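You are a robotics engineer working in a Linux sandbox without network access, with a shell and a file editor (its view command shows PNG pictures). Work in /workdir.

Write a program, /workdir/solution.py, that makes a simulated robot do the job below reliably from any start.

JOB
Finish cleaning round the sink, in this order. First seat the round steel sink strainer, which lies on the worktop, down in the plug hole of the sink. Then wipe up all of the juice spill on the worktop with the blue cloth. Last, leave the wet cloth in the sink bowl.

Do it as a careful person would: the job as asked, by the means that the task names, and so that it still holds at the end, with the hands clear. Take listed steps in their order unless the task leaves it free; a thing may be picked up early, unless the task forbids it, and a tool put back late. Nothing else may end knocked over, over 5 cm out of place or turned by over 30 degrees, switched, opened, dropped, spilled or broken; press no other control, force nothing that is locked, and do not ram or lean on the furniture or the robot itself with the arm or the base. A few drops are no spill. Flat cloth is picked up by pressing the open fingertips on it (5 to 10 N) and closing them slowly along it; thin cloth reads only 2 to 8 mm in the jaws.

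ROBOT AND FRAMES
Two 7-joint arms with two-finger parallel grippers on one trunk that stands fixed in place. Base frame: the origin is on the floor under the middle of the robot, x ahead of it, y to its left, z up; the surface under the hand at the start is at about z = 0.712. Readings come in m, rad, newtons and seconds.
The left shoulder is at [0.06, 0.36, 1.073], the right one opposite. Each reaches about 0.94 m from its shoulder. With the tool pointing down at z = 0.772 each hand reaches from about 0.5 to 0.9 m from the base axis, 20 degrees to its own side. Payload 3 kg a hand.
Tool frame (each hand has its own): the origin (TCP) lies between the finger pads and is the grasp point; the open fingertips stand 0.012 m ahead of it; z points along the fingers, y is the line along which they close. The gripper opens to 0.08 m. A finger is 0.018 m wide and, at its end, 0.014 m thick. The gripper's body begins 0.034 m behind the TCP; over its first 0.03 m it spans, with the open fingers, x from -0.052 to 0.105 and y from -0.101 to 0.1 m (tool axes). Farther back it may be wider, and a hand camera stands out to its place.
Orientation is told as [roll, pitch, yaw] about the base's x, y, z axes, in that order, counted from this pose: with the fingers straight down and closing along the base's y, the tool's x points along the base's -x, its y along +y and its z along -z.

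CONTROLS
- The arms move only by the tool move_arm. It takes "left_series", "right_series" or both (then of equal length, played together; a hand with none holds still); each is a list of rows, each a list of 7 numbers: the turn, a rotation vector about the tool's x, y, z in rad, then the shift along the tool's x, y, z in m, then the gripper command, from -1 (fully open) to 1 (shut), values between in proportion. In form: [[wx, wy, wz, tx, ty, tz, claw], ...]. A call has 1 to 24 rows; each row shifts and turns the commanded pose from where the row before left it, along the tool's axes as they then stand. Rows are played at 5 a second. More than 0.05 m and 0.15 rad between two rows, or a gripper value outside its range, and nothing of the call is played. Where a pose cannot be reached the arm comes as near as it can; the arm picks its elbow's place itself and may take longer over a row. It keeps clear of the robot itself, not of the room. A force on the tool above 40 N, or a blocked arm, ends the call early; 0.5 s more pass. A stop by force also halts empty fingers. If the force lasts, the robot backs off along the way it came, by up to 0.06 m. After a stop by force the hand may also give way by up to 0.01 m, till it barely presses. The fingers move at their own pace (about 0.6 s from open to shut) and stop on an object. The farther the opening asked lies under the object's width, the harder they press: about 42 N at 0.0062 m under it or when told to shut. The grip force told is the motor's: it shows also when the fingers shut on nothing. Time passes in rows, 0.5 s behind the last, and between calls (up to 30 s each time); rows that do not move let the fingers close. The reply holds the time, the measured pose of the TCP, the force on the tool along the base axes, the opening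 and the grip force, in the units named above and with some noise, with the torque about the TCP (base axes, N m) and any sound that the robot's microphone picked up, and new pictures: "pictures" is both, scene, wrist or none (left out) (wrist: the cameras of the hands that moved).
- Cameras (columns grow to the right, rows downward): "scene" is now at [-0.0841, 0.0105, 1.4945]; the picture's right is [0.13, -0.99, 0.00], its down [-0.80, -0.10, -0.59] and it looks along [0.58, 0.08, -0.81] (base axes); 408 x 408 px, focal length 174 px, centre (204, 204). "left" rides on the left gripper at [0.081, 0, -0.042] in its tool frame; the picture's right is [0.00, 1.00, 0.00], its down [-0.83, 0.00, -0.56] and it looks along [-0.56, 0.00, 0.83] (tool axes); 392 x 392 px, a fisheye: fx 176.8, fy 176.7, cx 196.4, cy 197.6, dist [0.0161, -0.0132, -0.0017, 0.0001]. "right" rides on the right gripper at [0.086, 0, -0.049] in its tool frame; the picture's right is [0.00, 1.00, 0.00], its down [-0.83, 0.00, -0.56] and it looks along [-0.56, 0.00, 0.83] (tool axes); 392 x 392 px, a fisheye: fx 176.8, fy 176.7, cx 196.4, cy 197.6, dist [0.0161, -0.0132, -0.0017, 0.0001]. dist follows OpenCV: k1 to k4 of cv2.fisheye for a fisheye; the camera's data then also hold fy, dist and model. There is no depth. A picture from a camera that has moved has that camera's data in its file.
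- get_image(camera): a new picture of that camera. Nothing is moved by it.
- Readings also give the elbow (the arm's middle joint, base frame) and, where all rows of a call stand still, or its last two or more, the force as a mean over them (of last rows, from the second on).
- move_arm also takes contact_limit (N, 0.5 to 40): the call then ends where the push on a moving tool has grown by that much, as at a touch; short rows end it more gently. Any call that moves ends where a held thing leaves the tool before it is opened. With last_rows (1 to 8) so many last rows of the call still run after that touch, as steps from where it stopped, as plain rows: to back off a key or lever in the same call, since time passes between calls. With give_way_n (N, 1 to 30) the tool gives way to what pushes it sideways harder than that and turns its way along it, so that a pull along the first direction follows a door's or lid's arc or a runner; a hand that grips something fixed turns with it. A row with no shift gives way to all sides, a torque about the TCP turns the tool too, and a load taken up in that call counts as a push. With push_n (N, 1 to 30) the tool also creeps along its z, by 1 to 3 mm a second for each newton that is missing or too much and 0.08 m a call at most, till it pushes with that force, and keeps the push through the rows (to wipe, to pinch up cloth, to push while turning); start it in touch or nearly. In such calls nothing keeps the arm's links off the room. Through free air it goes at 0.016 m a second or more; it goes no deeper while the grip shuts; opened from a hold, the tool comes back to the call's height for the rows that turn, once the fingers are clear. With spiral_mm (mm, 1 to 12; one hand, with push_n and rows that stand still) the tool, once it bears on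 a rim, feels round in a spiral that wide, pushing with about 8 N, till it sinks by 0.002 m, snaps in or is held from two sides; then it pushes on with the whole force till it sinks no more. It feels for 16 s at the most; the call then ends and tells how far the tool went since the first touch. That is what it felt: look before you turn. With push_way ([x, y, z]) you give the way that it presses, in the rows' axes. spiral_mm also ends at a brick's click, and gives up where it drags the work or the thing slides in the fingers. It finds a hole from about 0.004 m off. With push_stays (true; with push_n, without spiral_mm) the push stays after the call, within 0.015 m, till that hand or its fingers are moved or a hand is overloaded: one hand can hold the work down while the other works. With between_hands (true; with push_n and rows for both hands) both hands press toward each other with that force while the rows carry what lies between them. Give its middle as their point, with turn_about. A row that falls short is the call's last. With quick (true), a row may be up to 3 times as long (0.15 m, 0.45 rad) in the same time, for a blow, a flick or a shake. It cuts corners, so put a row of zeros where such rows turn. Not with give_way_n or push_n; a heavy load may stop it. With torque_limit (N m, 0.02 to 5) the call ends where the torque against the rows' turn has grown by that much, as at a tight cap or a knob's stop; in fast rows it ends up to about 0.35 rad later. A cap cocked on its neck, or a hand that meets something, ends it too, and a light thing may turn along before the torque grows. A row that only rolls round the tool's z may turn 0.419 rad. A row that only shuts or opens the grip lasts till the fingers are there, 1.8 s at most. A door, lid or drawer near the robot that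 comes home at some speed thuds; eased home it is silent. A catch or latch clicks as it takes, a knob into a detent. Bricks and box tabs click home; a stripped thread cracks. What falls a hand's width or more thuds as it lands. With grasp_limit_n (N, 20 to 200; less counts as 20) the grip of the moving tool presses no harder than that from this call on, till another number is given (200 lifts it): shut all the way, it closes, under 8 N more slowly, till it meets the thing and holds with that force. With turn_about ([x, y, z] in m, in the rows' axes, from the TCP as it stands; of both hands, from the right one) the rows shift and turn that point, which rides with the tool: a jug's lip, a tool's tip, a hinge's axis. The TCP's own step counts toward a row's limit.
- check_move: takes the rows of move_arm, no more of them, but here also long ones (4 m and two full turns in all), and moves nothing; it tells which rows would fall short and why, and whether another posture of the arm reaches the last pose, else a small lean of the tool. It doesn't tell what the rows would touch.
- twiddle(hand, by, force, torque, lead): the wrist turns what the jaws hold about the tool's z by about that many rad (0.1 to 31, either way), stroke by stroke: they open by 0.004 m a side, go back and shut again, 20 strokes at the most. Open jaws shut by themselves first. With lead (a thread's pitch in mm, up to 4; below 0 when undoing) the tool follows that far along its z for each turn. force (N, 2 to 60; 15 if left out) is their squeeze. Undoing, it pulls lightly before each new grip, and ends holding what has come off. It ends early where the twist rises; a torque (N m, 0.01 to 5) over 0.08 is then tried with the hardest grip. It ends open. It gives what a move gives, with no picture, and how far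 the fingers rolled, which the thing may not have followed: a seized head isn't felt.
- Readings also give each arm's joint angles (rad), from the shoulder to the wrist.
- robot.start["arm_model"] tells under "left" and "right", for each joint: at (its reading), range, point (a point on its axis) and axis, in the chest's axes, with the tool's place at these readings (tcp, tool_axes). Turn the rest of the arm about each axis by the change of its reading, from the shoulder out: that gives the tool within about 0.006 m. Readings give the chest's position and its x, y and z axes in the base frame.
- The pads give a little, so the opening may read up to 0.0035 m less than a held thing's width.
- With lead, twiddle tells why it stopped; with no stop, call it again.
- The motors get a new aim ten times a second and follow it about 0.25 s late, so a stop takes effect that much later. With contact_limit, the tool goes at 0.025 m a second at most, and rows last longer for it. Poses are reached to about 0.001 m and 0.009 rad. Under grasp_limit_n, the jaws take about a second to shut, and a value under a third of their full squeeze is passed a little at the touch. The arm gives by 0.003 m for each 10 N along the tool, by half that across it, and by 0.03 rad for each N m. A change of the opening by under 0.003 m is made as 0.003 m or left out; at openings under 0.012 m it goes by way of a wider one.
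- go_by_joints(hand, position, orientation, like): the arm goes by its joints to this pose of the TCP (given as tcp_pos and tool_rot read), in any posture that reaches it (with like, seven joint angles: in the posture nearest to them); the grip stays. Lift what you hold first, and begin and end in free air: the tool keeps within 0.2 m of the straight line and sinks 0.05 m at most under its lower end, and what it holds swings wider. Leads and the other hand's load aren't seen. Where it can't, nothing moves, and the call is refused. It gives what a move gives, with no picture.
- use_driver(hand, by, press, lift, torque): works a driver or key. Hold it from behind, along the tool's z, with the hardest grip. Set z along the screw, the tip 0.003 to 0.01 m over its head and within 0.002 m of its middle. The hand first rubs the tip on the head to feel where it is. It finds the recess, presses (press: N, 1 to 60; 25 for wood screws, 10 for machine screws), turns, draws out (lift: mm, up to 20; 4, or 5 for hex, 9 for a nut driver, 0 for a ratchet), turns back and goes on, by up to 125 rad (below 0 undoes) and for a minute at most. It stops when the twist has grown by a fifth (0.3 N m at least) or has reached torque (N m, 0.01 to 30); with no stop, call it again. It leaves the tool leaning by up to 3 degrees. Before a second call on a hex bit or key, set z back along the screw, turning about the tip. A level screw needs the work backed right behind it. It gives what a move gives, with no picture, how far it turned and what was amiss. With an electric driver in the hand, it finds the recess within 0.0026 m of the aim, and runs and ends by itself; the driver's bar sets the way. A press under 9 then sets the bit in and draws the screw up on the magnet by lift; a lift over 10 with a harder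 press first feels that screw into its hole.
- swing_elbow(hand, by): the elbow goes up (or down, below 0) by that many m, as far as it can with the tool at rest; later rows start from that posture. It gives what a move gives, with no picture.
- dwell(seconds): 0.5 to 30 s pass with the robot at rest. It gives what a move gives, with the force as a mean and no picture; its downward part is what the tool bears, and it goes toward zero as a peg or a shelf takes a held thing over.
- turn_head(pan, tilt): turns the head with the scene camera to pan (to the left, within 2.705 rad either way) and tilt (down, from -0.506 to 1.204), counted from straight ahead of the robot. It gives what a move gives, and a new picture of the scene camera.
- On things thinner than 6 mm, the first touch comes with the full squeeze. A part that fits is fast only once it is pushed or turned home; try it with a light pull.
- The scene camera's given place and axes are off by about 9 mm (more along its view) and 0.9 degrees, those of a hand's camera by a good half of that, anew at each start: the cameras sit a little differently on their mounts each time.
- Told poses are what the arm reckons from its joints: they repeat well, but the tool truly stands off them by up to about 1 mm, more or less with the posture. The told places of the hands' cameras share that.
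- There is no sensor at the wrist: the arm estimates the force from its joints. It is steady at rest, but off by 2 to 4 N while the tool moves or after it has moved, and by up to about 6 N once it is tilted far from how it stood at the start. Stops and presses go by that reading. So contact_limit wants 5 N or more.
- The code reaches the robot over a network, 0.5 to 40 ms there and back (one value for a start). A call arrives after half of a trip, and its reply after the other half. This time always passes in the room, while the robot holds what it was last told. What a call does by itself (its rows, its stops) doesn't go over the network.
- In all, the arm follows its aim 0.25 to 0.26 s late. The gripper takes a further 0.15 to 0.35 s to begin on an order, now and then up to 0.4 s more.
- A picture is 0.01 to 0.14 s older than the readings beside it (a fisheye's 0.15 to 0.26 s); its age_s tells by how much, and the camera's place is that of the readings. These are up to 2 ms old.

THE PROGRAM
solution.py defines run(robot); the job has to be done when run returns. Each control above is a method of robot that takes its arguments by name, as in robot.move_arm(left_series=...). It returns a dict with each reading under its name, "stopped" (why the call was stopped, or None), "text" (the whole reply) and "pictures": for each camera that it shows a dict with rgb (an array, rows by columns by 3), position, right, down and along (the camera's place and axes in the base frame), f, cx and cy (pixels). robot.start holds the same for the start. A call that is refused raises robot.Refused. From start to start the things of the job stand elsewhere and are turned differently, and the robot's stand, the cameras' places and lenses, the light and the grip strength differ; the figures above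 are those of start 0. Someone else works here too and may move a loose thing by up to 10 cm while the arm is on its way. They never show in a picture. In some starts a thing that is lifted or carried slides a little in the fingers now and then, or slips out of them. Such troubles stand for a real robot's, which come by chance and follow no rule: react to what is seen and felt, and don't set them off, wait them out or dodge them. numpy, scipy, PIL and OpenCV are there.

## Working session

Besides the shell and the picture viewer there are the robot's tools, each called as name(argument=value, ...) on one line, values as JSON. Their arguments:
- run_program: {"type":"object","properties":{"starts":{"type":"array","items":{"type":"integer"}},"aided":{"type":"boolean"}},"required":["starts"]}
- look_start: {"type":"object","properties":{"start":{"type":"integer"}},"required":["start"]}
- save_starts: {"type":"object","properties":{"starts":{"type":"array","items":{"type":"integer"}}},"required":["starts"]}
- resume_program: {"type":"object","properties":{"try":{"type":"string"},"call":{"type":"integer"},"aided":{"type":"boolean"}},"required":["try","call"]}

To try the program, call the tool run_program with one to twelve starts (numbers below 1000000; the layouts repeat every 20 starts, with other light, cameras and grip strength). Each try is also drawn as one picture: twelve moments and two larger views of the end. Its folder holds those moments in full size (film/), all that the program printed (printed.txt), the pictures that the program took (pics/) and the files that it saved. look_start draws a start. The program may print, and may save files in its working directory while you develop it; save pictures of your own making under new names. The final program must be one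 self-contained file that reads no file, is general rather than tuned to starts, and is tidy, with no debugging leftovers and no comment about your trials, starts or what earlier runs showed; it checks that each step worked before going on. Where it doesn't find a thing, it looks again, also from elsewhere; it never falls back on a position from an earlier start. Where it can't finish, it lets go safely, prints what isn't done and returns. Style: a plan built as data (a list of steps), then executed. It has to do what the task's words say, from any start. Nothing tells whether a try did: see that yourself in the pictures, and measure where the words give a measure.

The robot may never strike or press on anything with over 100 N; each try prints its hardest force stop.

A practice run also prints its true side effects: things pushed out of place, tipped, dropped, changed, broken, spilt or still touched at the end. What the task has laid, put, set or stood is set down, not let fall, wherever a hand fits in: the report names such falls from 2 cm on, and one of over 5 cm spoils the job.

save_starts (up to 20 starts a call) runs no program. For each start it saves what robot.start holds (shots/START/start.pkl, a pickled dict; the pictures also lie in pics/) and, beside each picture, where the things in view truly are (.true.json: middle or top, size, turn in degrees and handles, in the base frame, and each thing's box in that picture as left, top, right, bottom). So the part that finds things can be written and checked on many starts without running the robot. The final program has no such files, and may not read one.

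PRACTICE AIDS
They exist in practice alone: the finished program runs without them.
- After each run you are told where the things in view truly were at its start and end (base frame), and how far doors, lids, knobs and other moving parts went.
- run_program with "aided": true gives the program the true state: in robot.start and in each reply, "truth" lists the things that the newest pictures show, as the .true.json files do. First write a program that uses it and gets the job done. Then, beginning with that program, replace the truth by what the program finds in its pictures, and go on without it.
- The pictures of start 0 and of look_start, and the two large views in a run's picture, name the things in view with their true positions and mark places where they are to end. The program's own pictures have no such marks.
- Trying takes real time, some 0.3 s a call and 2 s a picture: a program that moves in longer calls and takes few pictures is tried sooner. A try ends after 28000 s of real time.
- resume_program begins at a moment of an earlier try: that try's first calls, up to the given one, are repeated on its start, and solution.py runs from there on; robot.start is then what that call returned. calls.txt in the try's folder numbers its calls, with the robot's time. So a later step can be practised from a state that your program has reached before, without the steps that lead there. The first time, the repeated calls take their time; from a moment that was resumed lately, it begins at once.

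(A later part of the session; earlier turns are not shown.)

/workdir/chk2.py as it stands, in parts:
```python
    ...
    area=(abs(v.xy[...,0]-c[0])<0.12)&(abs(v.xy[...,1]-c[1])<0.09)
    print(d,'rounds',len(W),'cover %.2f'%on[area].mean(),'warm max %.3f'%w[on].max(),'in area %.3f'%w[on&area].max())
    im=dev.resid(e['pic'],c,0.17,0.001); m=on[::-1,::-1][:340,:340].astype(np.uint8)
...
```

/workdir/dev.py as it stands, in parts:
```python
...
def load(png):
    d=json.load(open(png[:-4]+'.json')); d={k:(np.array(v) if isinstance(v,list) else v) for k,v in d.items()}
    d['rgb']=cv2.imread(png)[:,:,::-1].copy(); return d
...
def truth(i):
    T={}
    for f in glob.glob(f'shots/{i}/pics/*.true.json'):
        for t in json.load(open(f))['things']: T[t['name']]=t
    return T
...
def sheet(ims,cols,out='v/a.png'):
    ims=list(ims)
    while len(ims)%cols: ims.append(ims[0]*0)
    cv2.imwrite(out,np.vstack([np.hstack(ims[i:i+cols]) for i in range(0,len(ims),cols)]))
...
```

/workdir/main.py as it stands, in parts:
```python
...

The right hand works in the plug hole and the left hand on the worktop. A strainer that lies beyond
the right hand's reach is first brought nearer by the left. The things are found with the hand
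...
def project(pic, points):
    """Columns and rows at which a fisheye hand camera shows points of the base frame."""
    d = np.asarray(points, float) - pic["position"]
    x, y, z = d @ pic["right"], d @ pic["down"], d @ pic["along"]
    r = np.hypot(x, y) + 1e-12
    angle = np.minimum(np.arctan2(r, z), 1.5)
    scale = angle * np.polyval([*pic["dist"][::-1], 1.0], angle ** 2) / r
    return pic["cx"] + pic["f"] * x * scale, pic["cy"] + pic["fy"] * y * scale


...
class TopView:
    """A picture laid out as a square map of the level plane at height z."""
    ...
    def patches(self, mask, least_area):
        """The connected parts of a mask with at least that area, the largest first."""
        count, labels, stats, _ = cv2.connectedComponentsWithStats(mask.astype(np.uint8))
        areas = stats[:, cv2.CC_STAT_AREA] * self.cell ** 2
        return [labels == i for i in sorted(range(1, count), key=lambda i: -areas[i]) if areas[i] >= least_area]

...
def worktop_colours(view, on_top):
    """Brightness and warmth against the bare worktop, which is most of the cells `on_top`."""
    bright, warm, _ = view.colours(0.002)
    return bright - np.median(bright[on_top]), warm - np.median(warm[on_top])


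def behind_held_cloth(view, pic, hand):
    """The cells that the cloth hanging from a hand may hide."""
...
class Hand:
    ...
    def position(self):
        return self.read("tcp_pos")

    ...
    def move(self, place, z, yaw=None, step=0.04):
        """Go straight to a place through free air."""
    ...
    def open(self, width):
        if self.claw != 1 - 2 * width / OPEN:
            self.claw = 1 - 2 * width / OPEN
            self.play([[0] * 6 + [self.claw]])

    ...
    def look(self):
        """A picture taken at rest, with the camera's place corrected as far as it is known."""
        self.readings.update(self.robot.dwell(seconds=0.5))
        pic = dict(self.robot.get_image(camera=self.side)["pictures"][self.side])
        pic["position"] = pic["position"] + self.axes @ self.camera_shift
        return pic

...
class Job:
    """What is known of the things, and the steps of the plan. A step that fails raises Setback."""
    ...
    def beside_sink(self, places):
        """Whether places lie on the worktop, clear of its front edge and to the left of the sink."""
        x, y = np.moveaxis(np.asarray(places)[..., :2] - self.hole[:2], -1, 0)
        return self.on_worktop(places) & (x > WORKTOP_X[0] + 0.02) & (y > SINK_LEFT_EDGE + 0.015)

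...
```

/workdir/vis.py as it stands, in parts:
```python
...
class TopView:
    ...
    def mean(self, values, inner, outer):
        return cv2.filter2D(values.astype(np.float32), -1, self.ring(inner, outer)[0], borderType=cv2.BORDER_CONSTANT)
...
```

```bash
cd /workdir && cat > chk3.py <<'EOF'
import sys,re,glob,json,numpy as np,cv2,dev,main as M
ims=[]
for d in sorted(sum([glob.glob(a) for a in sys.argv[1:]],[])):
    st=int(d.split('start')[-1]); T=dev.truth(st%20)
    hole=np.array(T['plug hole']['top']) if 'plug hole' in T else None
    if hole is None: print(d,'no hole truth'); continue
    pics=[dev.load(p) for p in sorted(glob.glob(d+'/pics/*_left.png'))]
    def tool(p):
        x=-0.83*p['down']-0.56*p['along']; z=-0.56*p['down']+0.83*p['along']; R=np.stack([x/np.linalg.norm(x),p['right'],z/np.linalg.norm(z)],1)
        return p['position']-R@np.array([0.081,0,-0.042]),R
    strips=[p for p in pics if abs(tool(p)[0][2]-1.06)<0.02 and abs(np.arctan2(-tool(p)[1][1,0],-tool(p)[1][0,0])-1.25)<0.15]
    c=hole[:2]+(-0.087,0.38)
    class R: start={}
    J=M.Job(R); J.hole=hole
    union=None; best=None; mx=[]
    for p in strips[-2:]:
        class H: position,axes=tool(p)
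        v=M.TopView(p,c,0.17,0.85,0.001); on=v.seen&J.beside_sink(v.xy)&~M.behind_held_cloth(v,p,H)
        w=M.worktop_colours(v,on)[1]
        area=(abs(v.xy[...,0]-c[0])<0.12)&(abs(v.xy[...,1]-c[1])<0.09)
        mx.append(w[on&area].max() if (on&area).any() else np.nan)
        union=on if union is None else union|on
        best=np.where(on,w,np.nan) if best is None else np.where(np.isnan(best),np.where(on,w,np.nan),best)
    first=pics[1]
    v0=M.TopView(first,c,0.17,0.85,0.001); on0=v0.seen&J.beside_sink(v0.xy); w0=M.worktop_colours(v0,on0)[1]
    print(d,'strips',len(strips),'cover %.2f'%union[area].mean(),'warm before %.2f after'%w0[on0&area].max(),np.round(mx,3))
    def g(w): 
        a=np.clip(128+np.nan_to_num(w,nan=-1)*1000,0,255).astype(np.uint8)[::-1,::-1]; return cv2.cvtColor(a,cv2.COLOR_GRAY2BGR)
    b=dev.top(first,c,0.1705,0.85,0.001,0)[:341,:341]
    im=np.vstack([dev.gam(cv2.resize(b,(341,341))),g(best)]); cv2.putText(im,str(st),(5,20),0,0.7,(0,255,0),2)
    ims.append(cv2.resize(im,None,fx=0.75,fy=0.75,interpolation=cv2.INTER_AREA))
dev.sheet(ims,5)
EOF
python3 chk3.py 'runs/016_start*'
```

```text
runs/016_start1000 strips 2 cover 1.00 warm before 0.55 after [0.024 0.033]
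runs/016_start1001 strips 2 cover 1.00 warm before 0.56 after [0.022 0.046]
runs/016_start1012 strips 2 cover 1.00 warm before 0.57 after [0.026 0.042]
runs/016_start1013 strips 2 cover 0.99 warm before 0.54 after [0.023 0.046]
runs/016_start1014 strips 2 cover 0.99 warm before 0.55 after [0.021 0.047]
runs/016_start1015 strips 2 cover 1.00 warm before 0.56 after [0.025 0.048]
runs/016_start1016 strips 2 cover 1.00 warm before 0.56 after [0.019 0.05 ]
runs/016_start1017 strips 2 cover 1.00 warm before 0.56 after [0.029 0.044]
runs/016_start1018 strips 2 cover 1.00 warm before 0.58 after [0.024 0.052]
runs/016_start1019 strips 2 cover 0.99 warm before 0.56 after [0.024 0.042]
```

View /workdir/v/a.png

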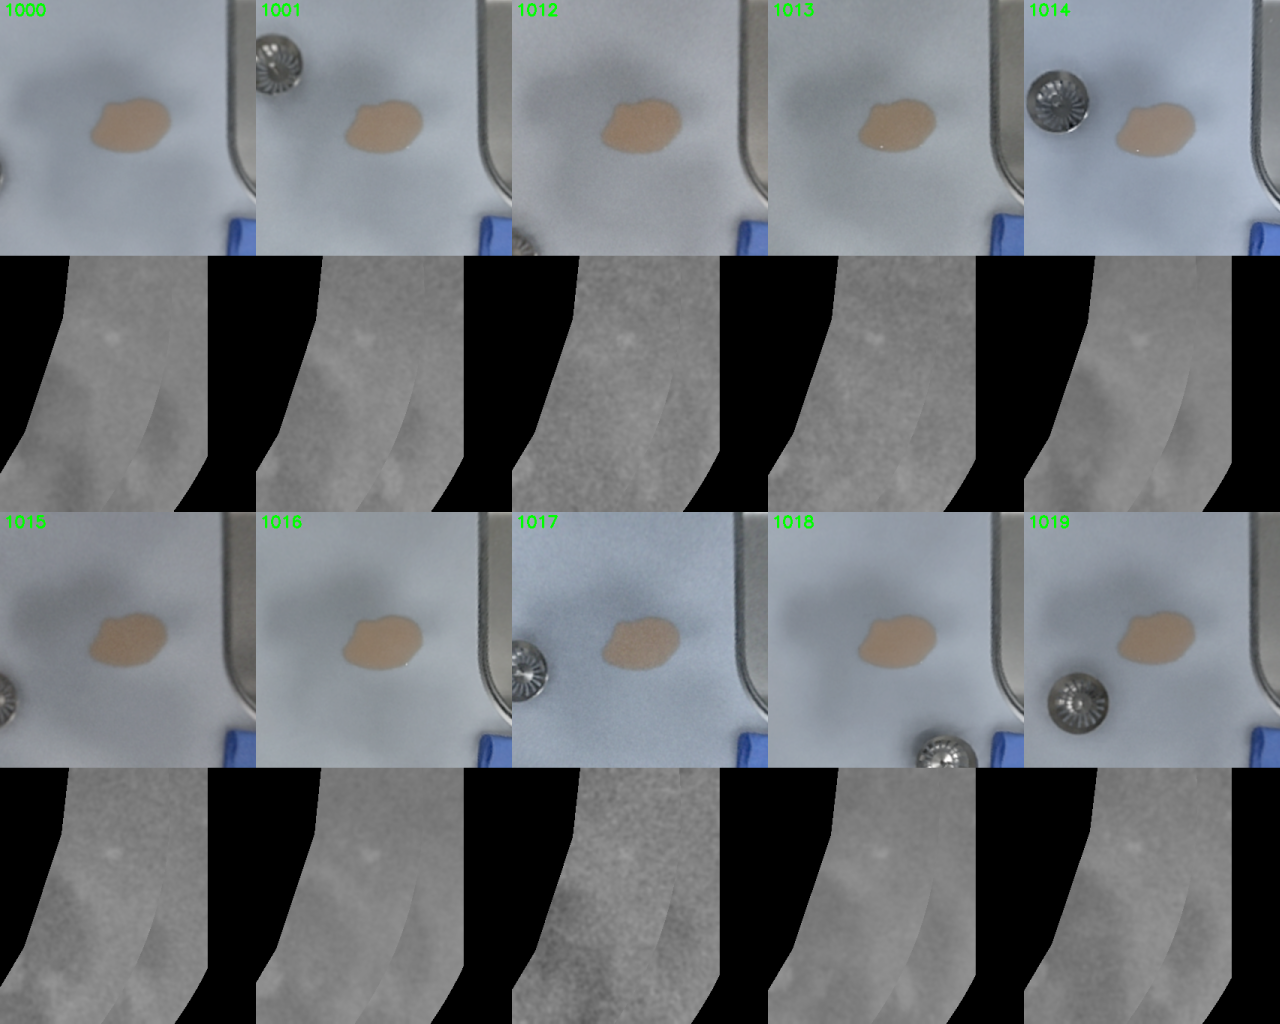

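run_program(starts=[1002,1003,1004,1005,1006,1007,1008,1009,1010,1011])

```text
start 1002: the program ran to its end; ended at 159 s after 103 calls; force stops 0; side effects: none; picture: runs/017_start1002/film.png
truly, at the start (base frame, m): sink strainer middle [0.648, 0.333, 0.865], turned -109.0 degrees; plug hole top [0.658, -0.15, 0.682], turned -90.0 degrees; blue cloth middle [0.394, -0.003, 0.856], its own corners [[0.345, 0.11, 0.851], [0.347, 0.092, 0.86], [0.361, 0.107, 0.857], [0.359, 0.102, 0.855]], 27% lying open; sink bowl top [0.675, -0.117, 0.712], turned -90.0 degrees; tap spout middle [0.829, -0.318, 1.123], turned to 0.0 degrees (shut 0.0, open 100.0); tissue middle [0.942, 0.271, 0.955], its own corners [[0.916, 0.339, 0.929], [0.945, 0.233, 0.927], [0.934, 0.216, 1.025], [0.955, 0.336, 0.972]], 24% lying open; tissue box lid middle [0.942, 0.268, 0.954], turned -91.0 degrees; tap lever middle [0.82, -0.351, 0.944], turned to -0.0 degrees (shut 0.0, open 24.0)
truly, at the end (base frame, m): sink strainer middle [0.657, -0.149, 0.697], turned -144.0 degrees; plug hole top [0.658, -0.15, 0.682], turned -90.0 degrees; blue cloth middle [0.616, -0.05, 0.728], its own corners [[0.592, -0.096, 0.71], [0.514, -0.043, 0.713], [0.601, -0.082, 0.713], [0.6, -0.082, 0.716]], 19% lying open; sink bowl top [0.675, -0.117, 0.712], turned -90.0 degrees
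truly, parts that move: tap spout turns from 0 (shut) to 100 (open) degrees: 0 at the start, 0 to 0 on the way, 0 at the end; tap lever turns from 0 (shut) to 24 (open) degrees: -0 at the start, -0 to -0 on the way, -0 at the end
Done: the strainer is seated, the spill is wiped up and the cloth lies in the bowl.

start 1003: the program ran to its end; ended at 166 s after 106 calls; force stops 0; side effects: none; picture: runs/017_start1003/film.png
truly, at the start (base frame, m): sink strainer middle [0.464, 0.576, 0.865], turned 86.0 degrees; plug hole top [0.658, -0.2, 0.682], turned -90.0 degrees; blue cloth middle [0.394, -0.053, 0.856], its own corners [[0.345, 0.06, 0.851], [0.347, 0.042, 0.86], [0.361, 0.057, 0.857], [0.359, 0.052, 0.855]], 27% lying open; sink bowl top [0.675, -0.167, 0.712], turned -90.0 degrees; tap spout middle [0.829, -0.368, 1.123], turned to 0.0 degrees (shut 0.0, open 100.0); tap lever middle [0.82, -0.401, 0.944], turned to -0.0 degrees (shut 0.0, open 24.0); tissue middle [0.942, 0.221, 0.955], its own corners [[0.916, 0.289, 0.929], [0.945, 0.183, 0.927], [0.934, 0.166, 1.025], [0.955, 0.286, 0.972]], 24% lying open; tissue box lid middle [0.942, 0.218, 0.954], turned -91.0 degrees; tissue box middle [0.942, 0.218, 0.903], turned -91.0 degrees
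truly, at the end (base frame, m): sink strainer middle [0.657, -0.2, 0.697], turned 54.0 degrees; plug hole top [0.658, -0.2, 0.682], turned -90.0 degrees; blue cloth middle [0.585, -0.089, 0.732], its own corners [[0.578, -0.142, 0.71], [0.516, -0.118, 0.726], [0.552, -0.115, 0.711], [0.556, -0.121, 0.711]], 14% lying open; sink bowl top [0.675, -0.167, 0.712], turned -90.0 degrees; sponge middle [0.705, 0.845, 0.866]; tap spout middle [0.829, -0.368, 1.123], turned to 0.0 degrees (shut 0.0, open 100.0); tap lever middle [0.82, -0.401, 0.944], turned to -0.0 degrees (shut 0.0, open 24.0)
truly, parts that move: tap spout turns from 0 (shut) to 100 (open) degrees: 0 at the start, 0 to 0 on the way, 0 at the end; tap lever turns from 0 (shut) to 24 (open) degrees: -0 at the start, -0 to -0 on the way, -0 at the end
Done: the strainer is seated, the spill is wiped up and the cloth lies in the bowl.

start 1004: the program ran to its end; ended at 158 s after 103 calls; force stops 0; side effects: none; picture: runs/017_start1004/film.png
truly, at the start (base frame, m): sink strainer middle [0.552, 0.369, 0.865], turned -153.0 degrees; plug hole top [0.658, -0.2, 0.682], turned -90.0 degrees; blue cloth middle [0.394, -0.053, 0.856], its own corners [[0.345, 0.06, 0.851], [0.347, 0.042, 0.86], [0.361, 0.057, 0.857], [0.359, 0.052, 0.855]], 27% lying open; sink bowl top [0.676, -0.167, 0.712], turned -90.0 degrees; tap spout middle [0.829, -0.368, 1.123], turned to 0.0 degrees (shut 0.0, open 100.0); tap lever middle [0.82, -0.401, 0.944], turned to -0.0 degrees (shut 0.0, open 24.0); tissue middle [0.942, 0.221, 0.955], its own corners [[0.916, 0.289, 0.929], [0.945, 0.183, 0.927], [0.934, 0.166, 1.025], [0.955, 0.286, 0.972]], 24% lying open; tissue box lid middle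 [0.942, 0.218, 0.954], turned -90.0 degrees; tissue box middle [0.942, 0.218, 0.903], turned -90.0 degrees
truly, at the end (base frame, m): sink strainer middle [0.656, -0.201, 0.697], turned 175.0 degrees; plug hole top [0.658, -0.2, 0.682], turned -90.0 degrees; blue cloth middle [0.612, -0.108, 0.731], its own corners [[0.585, -0.154, 0.711], [0.584, -0.144, 0.716], [0.58, -0.133, 0.712], [0.595, -0.142, 0.712]], 15% lying open; sink bowl top [0.676, -0.167, 0.712], turned -90.0 degrees; sponge middle [0.705, 0.845, 0.866]; tap spout middle [0.829, -0.368, 1.123], turned to 0.0 degrees (shut 0.0, open 100.0); tap lever middle [0.82, -0.401, 0.944], turned to -0.0 degrees (shut 0.0, open 24.0)
truly, parts that move: tap spout turns from 0 (shut) to 100 (open) degrees: 0 at the start, 0 to 0 on the way, 0 at the end; tap lever turns from 0 (shut) to 24 (open) degrees: -0 at the start, -0 to -0 on the way, -0 at the end
Done: the strainer is seated, the spill is wiped up and the cloth lies in the bowl.

start 1005: the program ran to its end; ended at 186 s after 115 calls; force stops 0; side effects: none; picture: runs/017_start1005/film.png
truly, at the start (base frame, m): sink strainer middle [0.485, 0.324, 0.865], turned -124.0 degrees; plug hole top [0.658, -0.2, 0.682], turned -90.0 degrees; blue cloth middle [0.394, -0.053, 0.856], its own corners [[0.345, 0.06, 0.851], [0.347, 0.042, 0.86], [0.361, 0.057, 0.857], [0.359, 0.052, 0.855]], 27% lying open; sink bowl top [0.676, -0.167, 0.712], turned -90.0 degrees; tap spout middle [0.829, -0.368, 1.123], turned to 0.0 degrees (shut 0.0, open 100.0); tap lever middle [0.82, -0.401, 0.944], turned to -0.0 degrees (shut 0.0, open 24.0)
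truly, at the end (base frame, m): sink strainer middle [0.656, -0.199, 0.697], turned -156.0 degrees; plug hole top [0.658, -0.2, 0.682], turned -90.0 degrees; blue cloth middle [0.624, -0.101, 0.729], its own corners [[0.594, -0.146, 0.71], [0.563, -0.136, 0.714], [0.555, -0.118, 0.714], [0.605, -0.137, 0.713]], 16% lying open; sink bowl top [0.676, -0.167, 0.712], turned -90.0 degrees; sponge middle [0.705, 0.845, 0.866]; tap spout middle [0.829, -0.368, 1.123], turned to 0.0 degrees (shut 0.0, open 100.0); tap lever middle [0.82, -0.401, 0.944], turned to -0.0 degrees (shut 0.0, open 24.0)
truly, parts that move: tap spout turns from 0 (shut) to 100 (open) degrees: 0 at the start, 0 to 0 on the way, 0 at the end; tap lever turns from 0 (shut) to 24 (open) degrees: -0 at the start, -0 to -0 on the way, -0 at the end
Done: the strainer is seated, the spill is wiped up and the cloth lies in the bowl.

start 1006: the program ran to its end; ended at 134 s after 80 calls; force stops 0; side effects: none; picture: runs/017_start1006/film.png
truly, at the start (base frame, m): sink strainer middle [0.378, 0.178, 0.865], turned 116.0 degrees; plug hole top [0.608, -0.25, 0.682], turned -90.0 degrees; blue cloth middle [0.344, -0.103, 0.856], its own corners [[0.295, 0.01, 0.851], [0.297, -0.008, 0.86], [0.311, 0.007, 0.857], [0.309, 0.002, 0.855]], 27% lying open; sink bowl top [0.625, -0.217, 0.712], turned -90.0 degrees; tissue middle [0.892, 0.171, 0.955], its own corners [[0.866, 0.239, 0.929], [0.895, 0.133, 0.927], [0.884, 0.116, 1.025], [0.905, 0.236, 0.972]], 24% lying open; tissue box lid middle [0.892, 0.168, 0.954], turned -91.0 degrees; tap spout middle [0.779, -0.418, 1.123], turned to 0.0 degrees (shut 0.0, open 100.0); tissue box middle [0.892, 0.168, 0.903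], turned -91.0 degrees; tap lever middle [0.77, -0.451, 0.944], turned to -0.0 degrees (shut 0.0, open 24.0)
truly, at the end (base frame, m): sink strainer middle [0.607, -0.249, 0.697], turned 80.0 degrees; plug hole top [0.608, -0.25, 0.682], turned -90.0 degrees; blue cloth middle [0.561, -0.157, 0.722], its own corners [[0.534, -0.203, 0.71], [0.451, -0.168, 0.718], [0.442, -0.149, 0.719], [0.536, -0.188, 0.712]], 24% lying open; sink bowl top [0.625, -0.217, 0.712], turned -90.0 degrees; sponge middle [0.655, 0.795, 0.866]; tap spout middle [0.779, -0.418, 1.123], turned to 0.0 degrees (shut 0.0, open 100.0); tap lever middle [0.77, -0.451, 0.944], turned to -0.0 degrees (shut 0.0, open 24.0)
truly, parts that move: tap spout turns from 0 (shut) to 100 (open) degrees: 0 at the start, 0 to 0 on the way, 0 at the end; tap lever turns from 0 (shut) to 24 (open) degrees: -0 at the start, -0 to -0 on the way, -0 at the end
Done: the strainer is seated, the spill is wiped up and the cloth lies in the bowl.

start 1007: the program ran to its end; ended at 177 s after 118 calls; force stops 0; side effects: none; picture: runs/017_start1007/film.png
truly, at the start (base frame, m): sink strainer middle [0.52, 0.378, 0.865], turned 8.0 degrees; plug hole top [0.658, -0.15, 0.682], turned -90.0 degrees; blue cloth middle [0.394, -0.003, 0.856], its own corners [[0.345, 0.11, 0.851], [0.347, 0.092, 0.86], [0.361, 0.107, 0.857], [0.359, 0.102, 0.855]], 27% lying open; sink bowl top [0.675, -0.117, 0.712], turned -90.0 degrees; tap spout middle [0.829, -0.318, 1.123], turned to 0.0 degrees (shut 0.0, open 100.0); tap lever middle [0.82, -0.351, 0.944], turned to -0.0 degrees (shut 0.0, open 24.0); tissue middle [0.942, 0.271, 0.955], its own corners [[0.916, 0.339, 0.929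], [0.945, 0.233, 0.927], [0.934, 0.216, 1.025], [0.955, 0.336, 0.972]], 24% lying open; tissue box lid middle [0.942, 0.268, 0.954], turned -91.0 degrees; tissue box middle [0.942, 0.268, 0.903], turned -91.0 degrees
truly, at the end (base frame, m): sink strainer middle [0.657, -0.151, 0.697], turned -31.0 degrees; plug hole top [0.658, -0.15, 0.682], turned -90.0 degrees; blue cloth middle [0.598, -0.046, 0.731], its own corners [[0.601, -0.101, 0.709], [0.514, -0.062, 0.717], [0.508, -0.043, 0.713], [0.573, -0.078, 0.71]], 17% lying open; sink bowl top [0.675, -0.117, 0.712], turned -90.0 degrees; sponge middle [0.705, 0.895, 0.866]
truly, parts that move: tap spout turns from 0 (shut) to 100 (open) degrees: 0 at the start, 0 to 0 on the way, 0 at the end; tap lever turns from 0 (shut) to 24 (open) degrees: -0 at the start, -0 to -0 on the way, -0 at the end
bring the strainer within the right hand's reach: the strainer has moved
Done: the strainer is seated, the spill is wiped up and the cloth lies in the bowl.

start 1008: the program ran to its end; ended at 203 s after 130 calls; force stops 0; side effects: none; picture: runs/017_start1008/film.png
truly, at the start (base frame, m): sink strainer middle [0.463, 0.462, 0.865], turned -16.0 degrees; plug hole top [0.658, -0.2, 0.682], turned -90.0 degrees; blue cloth middle [0.394, -0.053, 0.856], its own corners [[0.345, 0.06, 0.851], [0.347, 0.042, 0.86], [0.361, 0.057, 0.857], [0.359, 0.052, 0.855]], 27% lying open; sink bowl top [0.675, -0.167, 0.712], turned -90.0 degrees; tap spout middle [0.829, -0.368, 1.123], turned to 0.0 degrees (shut 0.0, open 100.0); tap lever middle [0.82, -0.401, 0.944], turned to -0.0 degrees (shut 0.0, open 24.0); tissue middle [0.942, 0.221, 0.955], its own corners [[0.916, 0.289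, 0.929], [0.945, 0.183, 0.927], [0.934, 0.166, 1.025], [0.955, 0.286, 0.972]], 24% lying open; tissue box lid middle [0.942, 0.218, 0.954], turned -91.0 degrees
truly, at the end (base frame, m): sink strainer middle [0.656, -0.199, 0.697], turned -71.0 degrees; plug hole top [0.658, -0.2, 0.682], turned -90.0 degrees; blue cloth middle [0.608, -0.096, 0.729], its own corners [[0.525, -0.122, 0.714], [0.538, -0.123, 0.72], [0.531, -0.104, 0.717], [0.533, -0.109, 0.716]], 15% lying open; sink bowl top [0.675, -0.167, 0.712], turned -90.0 degrees; sponge middle [0.705, 0.845, 0.866]; tap spout middle [0.829, -0.368, 1.123], turned to 0.0 degrees (shut 0.0, open 100.0); tap lever middle [0.82, -0.401, 0.944], turned to -0.0 degrees (shut 0.0, open 24.0)
truly, parts that move: tap spout turns from 0 (shut) to 100 (open) degrees: 0 at the start, 0 to 0 on the way, 0 at the end; tap lever turns from 0 (shut) to 24 (open) degrees: -0 at the start, -0 to -0 on the way, -0 at the end
bring the strainer within the right hand's reach: stopped in row 11 (left hand): the held thing left the tool; the commanded pose is now the measured one
seat the strainer in the plug hole: stopped in row 4 (right hand): the held thing left the tool; the commanded pose is now the measured one
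Done: the strainer is seated, the spill is wiped up and the cloth lies in the bowl.

start 1009: the program ran to its end; ended at 170 s after 111 calls; force stops 0; side effects: none; picture: runs/017_start1009/film.png
truly, at the start (base frame, m): sink strainer middle [0.354, 0.307, 0.865], turned 174.0 degrees; plug hole top [0.608, -0.15, 0.682], turned -90.0 degrees; blue cloth middle [0.344, -0.003, 0.856], its own corners [[0.295, 0.11, 0.851], [0.297, 0.092, 0.86], [0.311, 0.107, 0.857], [0.309, 0.102, 0.855]], 27% lying open; sink bowl top [0.625, -0.117, 0.712], turned -90.0 degrees; tap spout middle [0.779, -0.318, 1.123], turned to 0.0 degrees (shut 0.0, open 100.0); tap lever middle [0.77, -0.351, 0.944], turned to -0.0 degrees (shut 0.0, open 24.0); tissue box lid middle [0.892, 0.268, 0.954], turned -91.0 degrees; tissue middle [0.892, 0.271, 0.955], its own corners [[0.866, 0.339, 0.929], [0.895, 0.233, 0.927], [0.884, 0.216, 1.025], [0.905, 0.336, 0.972]], 24% lying open
truly, at the end (base frame, m): sink strainer middle [0.606, -0.15, 0.697], turned 143.0 degrees; plug hole top [0.608, -0.15, 0.682], turned -90.0 degrees; blue cloth middle [0.536, -0.04, 0.733], its own corners [[0.531, -0.095, 0.71], [0.464, -0.066, 0.721], [0.506, -0.066, 0.711], [0.519, -0.076, 0.71]], 14% lying open; sink bowl top [0.625, -0.117, 0.712], turned -90.0 degrees; tap lever middle [0.77, -0.351, 0.944], turned to -0.0 degrees (shut 0.0, open 24.0); tap spout middle [0.779, -0.318, 1.123], turned to 0.0 degrees (shut 0.0, open 100.0); sponge middle [0.655, 0.895, 0.866]
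truly, parts that move: tap spout turns from 0 (shut) to 100 (open) degrees: 0 at the start, 0 to 0 on the way, 0 at the end; tap lever turns from 0 (shut) to 24 (open) degrees: -0 at the start, -0 to -0 on the way, -0 at the end
bring the strainer within the right hand's reach: no round edge shows under the hand
Done: the strainer is seated, the spill is wiped up and the cloth lies in the bowl.

start 1010: the program ran to its end; ended at 178 s after 103 calls; force stops 0; side effects: none; picture: runs/017_start1010/film.png
truly, at the start (base frame, m): sink strainer middle [0.375, 0.278, 0.865], turned -23.0 degrees; plug hole top [0.658, -0.15, 0.682], turned -90.0 degrees; blue cloth middle [0.394, -0.003, 0.856], its own corners [[0.345, 0.11, 0.851], [0.347, 0.092, 0.86], [0.361, 0.107, 0.857], [0.359, 0.102, 0.855]], 27% lying open; sink bowl top [0.675, -0.117, 0.712], turned -90.0 degrees; tap spout middle [0.829, -0.318, 1.123], turned to 0.0 degrees (shut 0.0, open 100.0); tap lever middle [0.82, -0.351, 0.944], turned to -0.0 degrees (shut 0.0, open 24.0); tissue box lid middle [0.942, 0.268, 0.954], turned -91.0 degrees; tissue middle [0.942, 0.271, 0.955], its own corners [[0.916, 0.339, 0.929], [0.945, 0.233, 0.927], [0.934, 0.216, 1.025], [0.955, 0.336, 0.972]], 24% lying open; tissue box middle [0.942, 0.268, 0.903], turned -91.0 degrees
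truly, at the end (base frame, m): sink strainer middle [0.657, -0.151, 0.697], turned -59.0 degrees; plug hole top [0.658, -0.15, 0.682], turned -90.0 degrees; blue cloth middle [0.618, -0.057, 0.729], its own corners [[0.575, -0.097, 0.711], [0.54, -0.073, 0.712], [0.577, -0.084, 0.712], [0.583, -0.087, 0.713]], 16% lying open; sink bowl top [0.675, -0.117, 0.712], turned -90.0 degrees
truly, parts that move: tap spout turns from 0 (shut) to 100 (open) degrees: 0 at the start, 0 to 0 on the way, 0 at the end; tap lever turns from 0 (shut) to 24 (open) degrees: -0 at the start, -0 to -0 on the way, -0 at the end
seat the strainer in the plug hole: the strainer has moved
Done: the strainer is seated, the spill is wiped up and the cloth lies in the bowl.

start 1011: the program ran to its end; ended at 168 s after 106 calls; force stops 0; side effects: none; picture: runs/017_start1011/film.png
truly, at the start (base frame, m): sink strainer middle [0.459, 0.553, 0.865], turned -33.0 degrees; plug hole top [0.658, -0.15, 0.682], turned -90.0 degrees; blue cloth middle [0.394, -0.003, 0.856], its own corners [[0.345, 0.11, 0.851], [0.347, 0.092, 0.86], [0.361, 0.107, 0.857], [0.359, 0.102, 0.855]], 27% lying open; sink bowl top [0.675, -0.117, 0.712], turned -90.0 degrees; tap spout middle [0.829, -0.318, 1.123], turned to 0.0 degrees (shut 0.0, open 100.0); tap lever middle [0.82, -0.351, 0.944], turned to -0.0 degrees (shut 0.0, open 24.0); tissue middle [0.942, 0.271, 0.955], its own corners [[0.916, 0.339, 0.929], [0.945, 0.233, 0.927], [0.934, 0.216, 1.025], [0.955, 0.336, 0.972]], 24% lying open; tissue box lid middle [0.942, 0.268, 0.954], turned -91.0 degrees; tissue box middle [0.942, 0.268, 0.903], turned -91.0 degrees
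truly, at the end (base frame, m): sink strainer middle [0.657, -0.149, 0.697], turned -68.0 degrees; plug hole top [0.658, -0.15, 0.682], turned -90.0 degrees; blue cloth middle [0.617, -0.05, 0.729], its own corners [[0.565, -0.09, 0.711], [0.542, -0.087, 0.713], [0.529, -0.07, 0.712], [0.571, -0.078, 0.713]], 19% lying open; sink bowl top [0.675, -0.117, 0.712], turned -90.0 degrees
truly, parts that move: tap spout turns from 0 (shut) to 100 (open) degrees: 0 at the start, 0 to 0 on the way, 0 at the end; tap lever turns from 0 (shut) to 24 (open) degrees: -0 at the start, -0 to -0 on the way, -0 at the end
Done: the strainer is seated, the spill is wiped up and the cloth lies in the bowl.
```

```bash
cd /workdir && cat > chk4.py <<'EOF'
import sys,re,glob,json,numpy as np,cv2,dev,main as M
ims=[]
def tool(p):
    x=-0.83*p['down']-0.56*p['along']; z=-0.56*p['down']+0.83*p['along']; R=np.stack([x/np.linalg.norm(x),p['right'],z/np.linalg.norm(z)],1)
    return p['position']-R@np.array([0.081,0,-0.042]),R
for d in sorted(sum([glob.glob(a) for a in sys.argv[1:]],[])):
    st=int(d.split('start')[-1]); T=dev.truth(st%20)
    hole=np.array(T['plug hole']['top'])
    pics=[dev.load(p) for p in sorted(glob.glob(d+'/pics/*_left.png'))]
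    strips=[p for p in pics if abs(tool(p)[0][2]-1.06)<0.02 and abs(np.arctan2(-tool(p)[1][1,0],-tool(p)[1][0,0])-1.25)<0.15]
    c=hole[:2]+(-0.087,0.38)
    class R: start={}
    J=M.Job(R); J.hole=hole
    out=[]
    for p in strips[-2:]:
        class H: position,axes=tool(p)
        v=M.TopView(p,c,0.175,0.85,0.001); on=v.seen&J.beside_sink(v.xy)&~M.behind_held_cloth(v,p,H)
        w=M.worktop_colours(v,on)[1]
        th=0.0
        while v.patches(on&(w>th),2e-5): last=v.patches(on&(w>th),2e-5)[0]; th+=0.002
        out.append('%.3f at %s'%(th,np.round(v.xy[last].mean(0)-c,3)))
        if len(ims)<8:
            a=np.clip(128+np.where(on,w,-1)*1500,0,255).astype(np.uint8)[::-1,::-1]
            b=dev.gam(np.exp(v.log)-8)[::-1,::-1,::-1]
            ims.append(np.vstack([b,cv2.cvtColor(a,cv2.COLOR_GRAY2BGR)]))
    print(st,out)
dev.sheet(ims,4)
EOF
python3 chk4.py 'runs/016_start*'
```

```text
1000 ['0.022 at [0.062 0.021]', '0.032 at [0.001 0.006]']
1001 ['0.020 at [0.06  0.031]', '0.044 at [-0.001  0.006]']
1012 ['0.026 at [0.057 0.016]', '0.040 at [0.001 0.01 ]']
1013 ['0.022 at [0.059 0.023]', '0.044 at [0.001 0.006]']
1014 ['0.022 at [0.056 0.015]', '0.046 at [-0.002  0.004]']
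1015 ['0.024 at [-0.146  0.076]', '0.046 at [-0.004  0.005]']
1016 ['0.020 at [0.051 0.018]', '0.048 at [-0.007  0.011]']
1017 ['0.028 at [0.053 0.02 ]', '0.040 at [-0.005  0.004]']
1018 ['0.024 at [0.055 0.019]', '0.048 at [-0.003  0.005]']
1019 ['0.024 at [0.065 0.023]', '0.038 at [0.004 0.004]']
```

View /workdir/v/a.png

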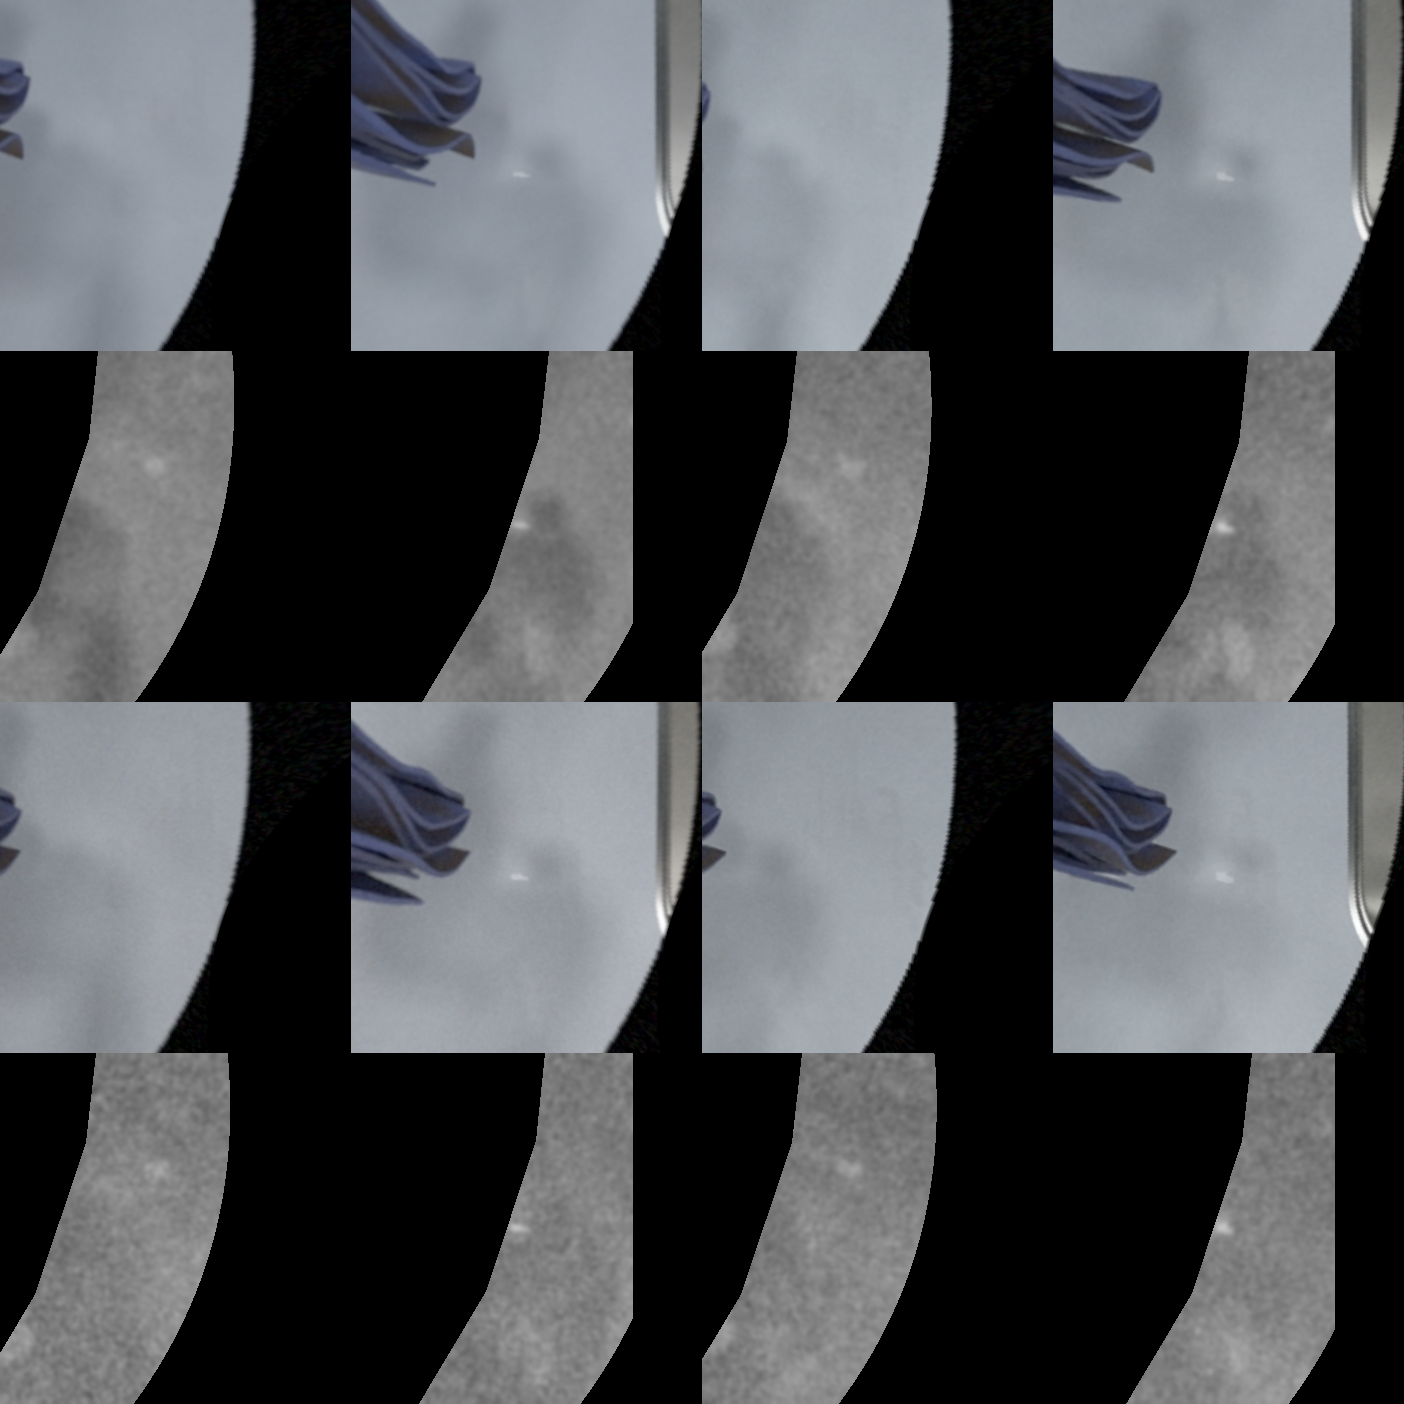

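```bash
cd /workdir && cat > t9.py <<'EOF'
import glob,numpy as np,cv2,dev
ims=[]
for st in (1001,1013,1016,1018):
    d=f'runs/016_start{st}'; T=dev.truth(st%20); hole=np.array(T['plug hole']['top']); c=hole[:2]+(-0.087,0.38)
    P=sorted(glob.glob(d+'/pics/*_left.png'))
    row=[]
    for p in P[-3:]:
        pic=dev.load(p); b=dev.top(pic,c,0.16,0.85,0.001,0).astype(np.float32); m=np.median(b[100:220,100:220],axis=(0,1))
        row.append(np.clip((b-m)*5+128,0,255).astype(np.uint8))
    ims.append(np.vstack(row))
dev.sheet(ims,4)
EOF
python3 t9.py; cat probe.py | head -50; tail -22 runs/016_start1016/calls.txt
```

```text
import re
def run(robot):
    job = Job(robot); h = job.left
    h.move((0.45, 0.36), 1.0, 0.0)
    def first_short(y, z, yaw, pitch):
        p, A = h.position, h.axes; G = tool_axes(0, pitch, yaw)
        xs = np.arange(0.38, 0.2, -0.01)
        rows = [[*Rotation.from_matrix(A.T @ G).as_rotvec(), *(A.T @ (np.array([0.40, y, z]) - p)), -1]]
        last = 0.40
        for x in xs:
            rows.append([0, 0, 0, *(G.T @ np.array([x - last, 0, 0])), -1]); last = x
        t = robot.check_move(left_series=rows)['text']
        m = re.search(r'short: row (\d+)', t)
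        if not m: return ' ok '
        k = int(m.group(1)); return '%.2f' % (0.40 if k == 1 else xs[k - 2]) + ('b' if 'body' in t else 'j')
    for pitch in (0, 0.15, 0.25):
        for z in (0.882, 0.945, 1.06):
            print('pitch', pitch, 'z', z, ' | '.join(' '.join(first_short(y, z, yaw, pitch) for yaw in (-0.7, 0, 0.7)) for y in (0.28, 0.36, 0.44)))
82 117.9 s move_arm
83 119.0 s move_arm
84 121.0 s move_arm
85 126.2 s move_arm
86 131.3 s move_arm
87 136.4 s move_arm
88 137.7 s move_arm
89 140.4 s move_arm
90 141.5 s dwell
91 141.5 s get_image
92 142.8 s move_arm
93 143.8 s dwell
94 143.9 s get_image
95 147.0 s move_arm
96 148.9 s move_arm
97 151.0 s move_arm
98 152.4 s move_arm
99 154.7 s move_arm
100 157.2 s move_arm
101 158.2 s dwell
102 158.2 s get_image
103 162.6 s move_arm
```

View /workdir/v/a.png

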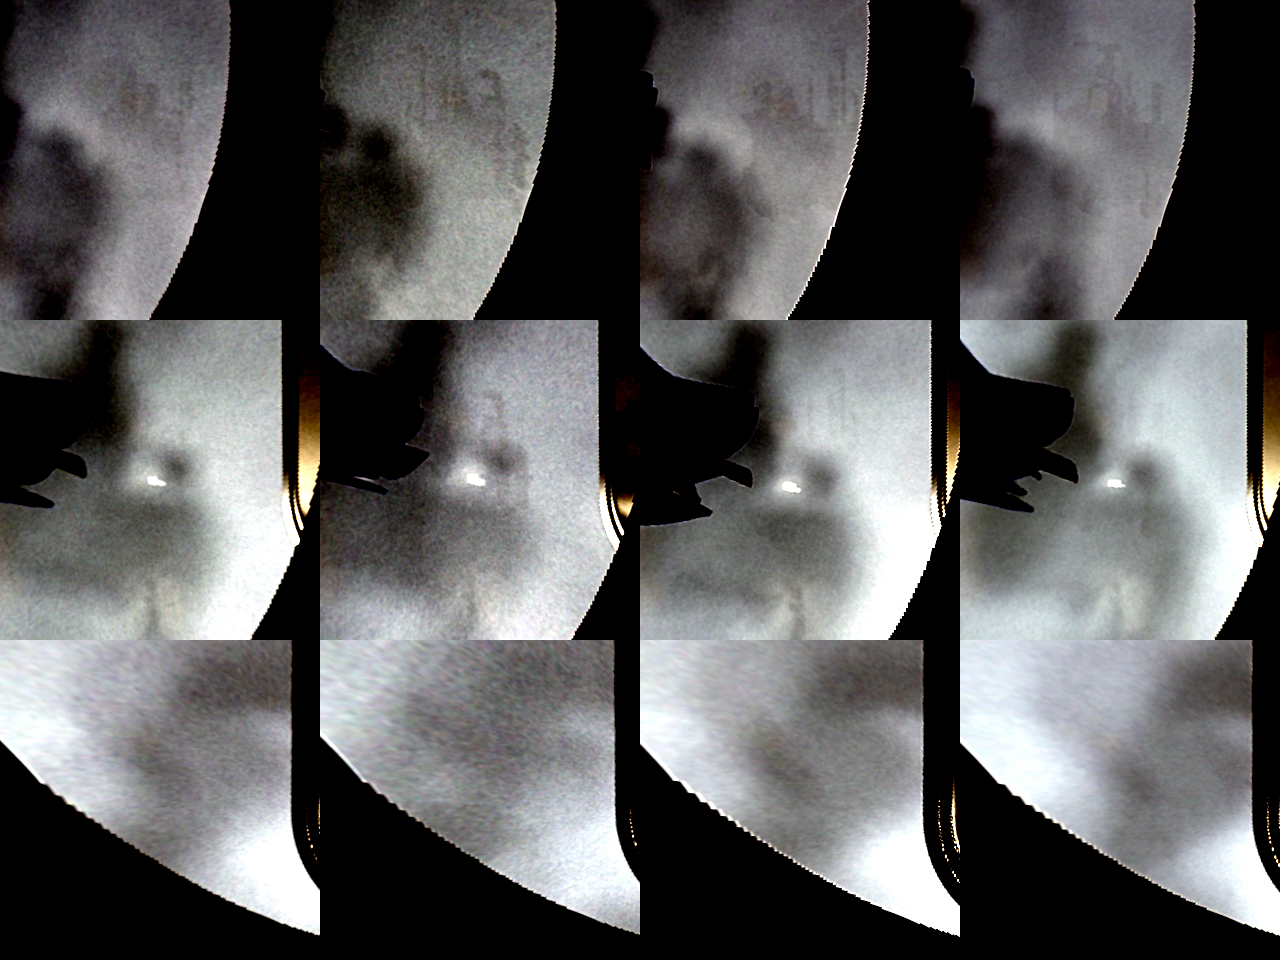

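```bash
cd /workdir && cat > probe2.py <<'EOF'


def run(robot):
    job = Job(robot); h = job.left; h.claw = 1.0
    p = h.position.copy(); out = []
    def snap(tag):
        pic = h.look(); out.append((tag, float(h.readings['t']), pic))
    snap('same')
    for dx, dy in ((0.03, 0), (-0.03, 0), (0, 0.025), (0, -0.025), (0.07, 0), (0, 0.2), (0, 0)):
        h.move(p[:2] + (dx, dy), p[2]); snap('%.3f %.3f' % (dx, dy))
    h.readings.update(robot.dwell(seconds=25)); snap('later')
    import pickle; pickle.dump(out, open('probe.pkl', 'wb'))
EOF
cat main.py probe2.py > solution.py
```

```text
(no output)
```

resume_program(try="016_start1016", call=93)

```text
start 1016: the program ran to its end; ended at 187 s after 26 calls; force stops 0; side effects: blue cloth is still touched; picture: runs/018_start1016/film.png
truly, at the start (base frame, m): sink strainer middle [0.591, 0.481, 0.865], turned 99.0 degrees; plug hole top [0.658, -0.2, 0.682], turned -90.0 degrees; blue cloth middle [0.394, -0.053, 0.856], its own corners [[0.345, 0.06, 0.851], [0.347, 0.042, 0.86], [0.361, 0.057, 0.857], [0.359, 0.052, 0.855]], 27% lying open; sink bowl top [0.676, -0.167, 0.712], turned -90.0 degrees; tissue middle [0.942, 0.221, 0.955], its own corners [[0.916, 0.289, 0.929], [0.945, 0.183, 0.927], [0.934, 0.166, 1.025], [0.955, 0.286, 0.972]], 24% lying open; tissue box lid middle [0.942, 0.218, 0.954], turned -90.0 degrees; tap spout middle [0.829, -0.368, 1.123], turned to 0.0 degrees (shut 0.0, open 100.0); tissue box middle [0.942, 0.218, 0.903], turned -90.0 degrees; tap lever middle [0.82, -0.401, 0.944], turned to -0.0 degrees (shut 0.0, open 24.0)
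truly, at the end (base frame, m): sink strainer middle [0.656, -0.2, 0.697], turned 67.0 degrees; plug hole top [0.658, -0.2, 0.682], turned -90.0 degrees; blue cloth middle [0.598, 0.261, 1.024], its own corners [[0.569, 0.211, 0.967], [0.56, 0.221, 0.998], [0.562, 0.234, 0.981], [0.575, 0.224, 0.978]], 8% lying open; sink bowl top [0.676, -0.167, 0.712], turned -90.0 degrees; tissue middle [0.942, 0.221, 0.955], its own corners [[0.916, 0.289, 0.929], [0.945, 0.183, 0.927], [0.934, 0.166, 1.025], [0.955, 0.286, 0.972]], 24% lying open; tissue box lid middle [0.942, 0.218, 0.954], turned -90.0 degrees; tissue box middle [0.942, 0.218, 0.903], turned -90.0 degrees; tap spout middle [0.829, -0.368, 1.123], turned to 0.0 degrees (shut 0.0, open 100.0); tap lever middle [0.82, -0.401, 0.944], turned to -0.0 degrees (shut 0.0, open 24.0)
truly, parts that move: tap spout turns from 0 (shut) to 100 (open) degrees: 0 at the start, 0 to 0 on the way, 0 at the end; tap lever turns from 0 (shut) to 24 (open) degrees: -0 at the start, -0 to -0 on the way, -0 at the end
```

```bash
cd /workdir && cp main.py solution.py && cat > t10.py <<'EOF'
import sys,pickle,numpy as np,cv2,dev
out=pickle.load(open(sys.argv[1]+'/probe.pkl','rb')); c=np.array([0.658,-0.2])+(-0.087,0.38)
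ims=[]
for tag,t,pic in out:
    cc=c+(0,0.2) if tag=='0.000 0.200' else c
    b=dev.top(pic,cc,0.16,0.85,0.0008,0).astype(np.float32); m=np.median(b[130:270,170:290],axis=(0,1))
    im=np.clip((b-m)*5+128,0,255).astype(np.uint8); cv2.putText(im,'%s t=%.0f'%(tag,t),(5,20),0,0.6,(0,255,0),2); ims.append(im)
dev.sheet(ims,3)
EOF
python3 t10.py runs/018_start1016
```

```text
(no output)
```

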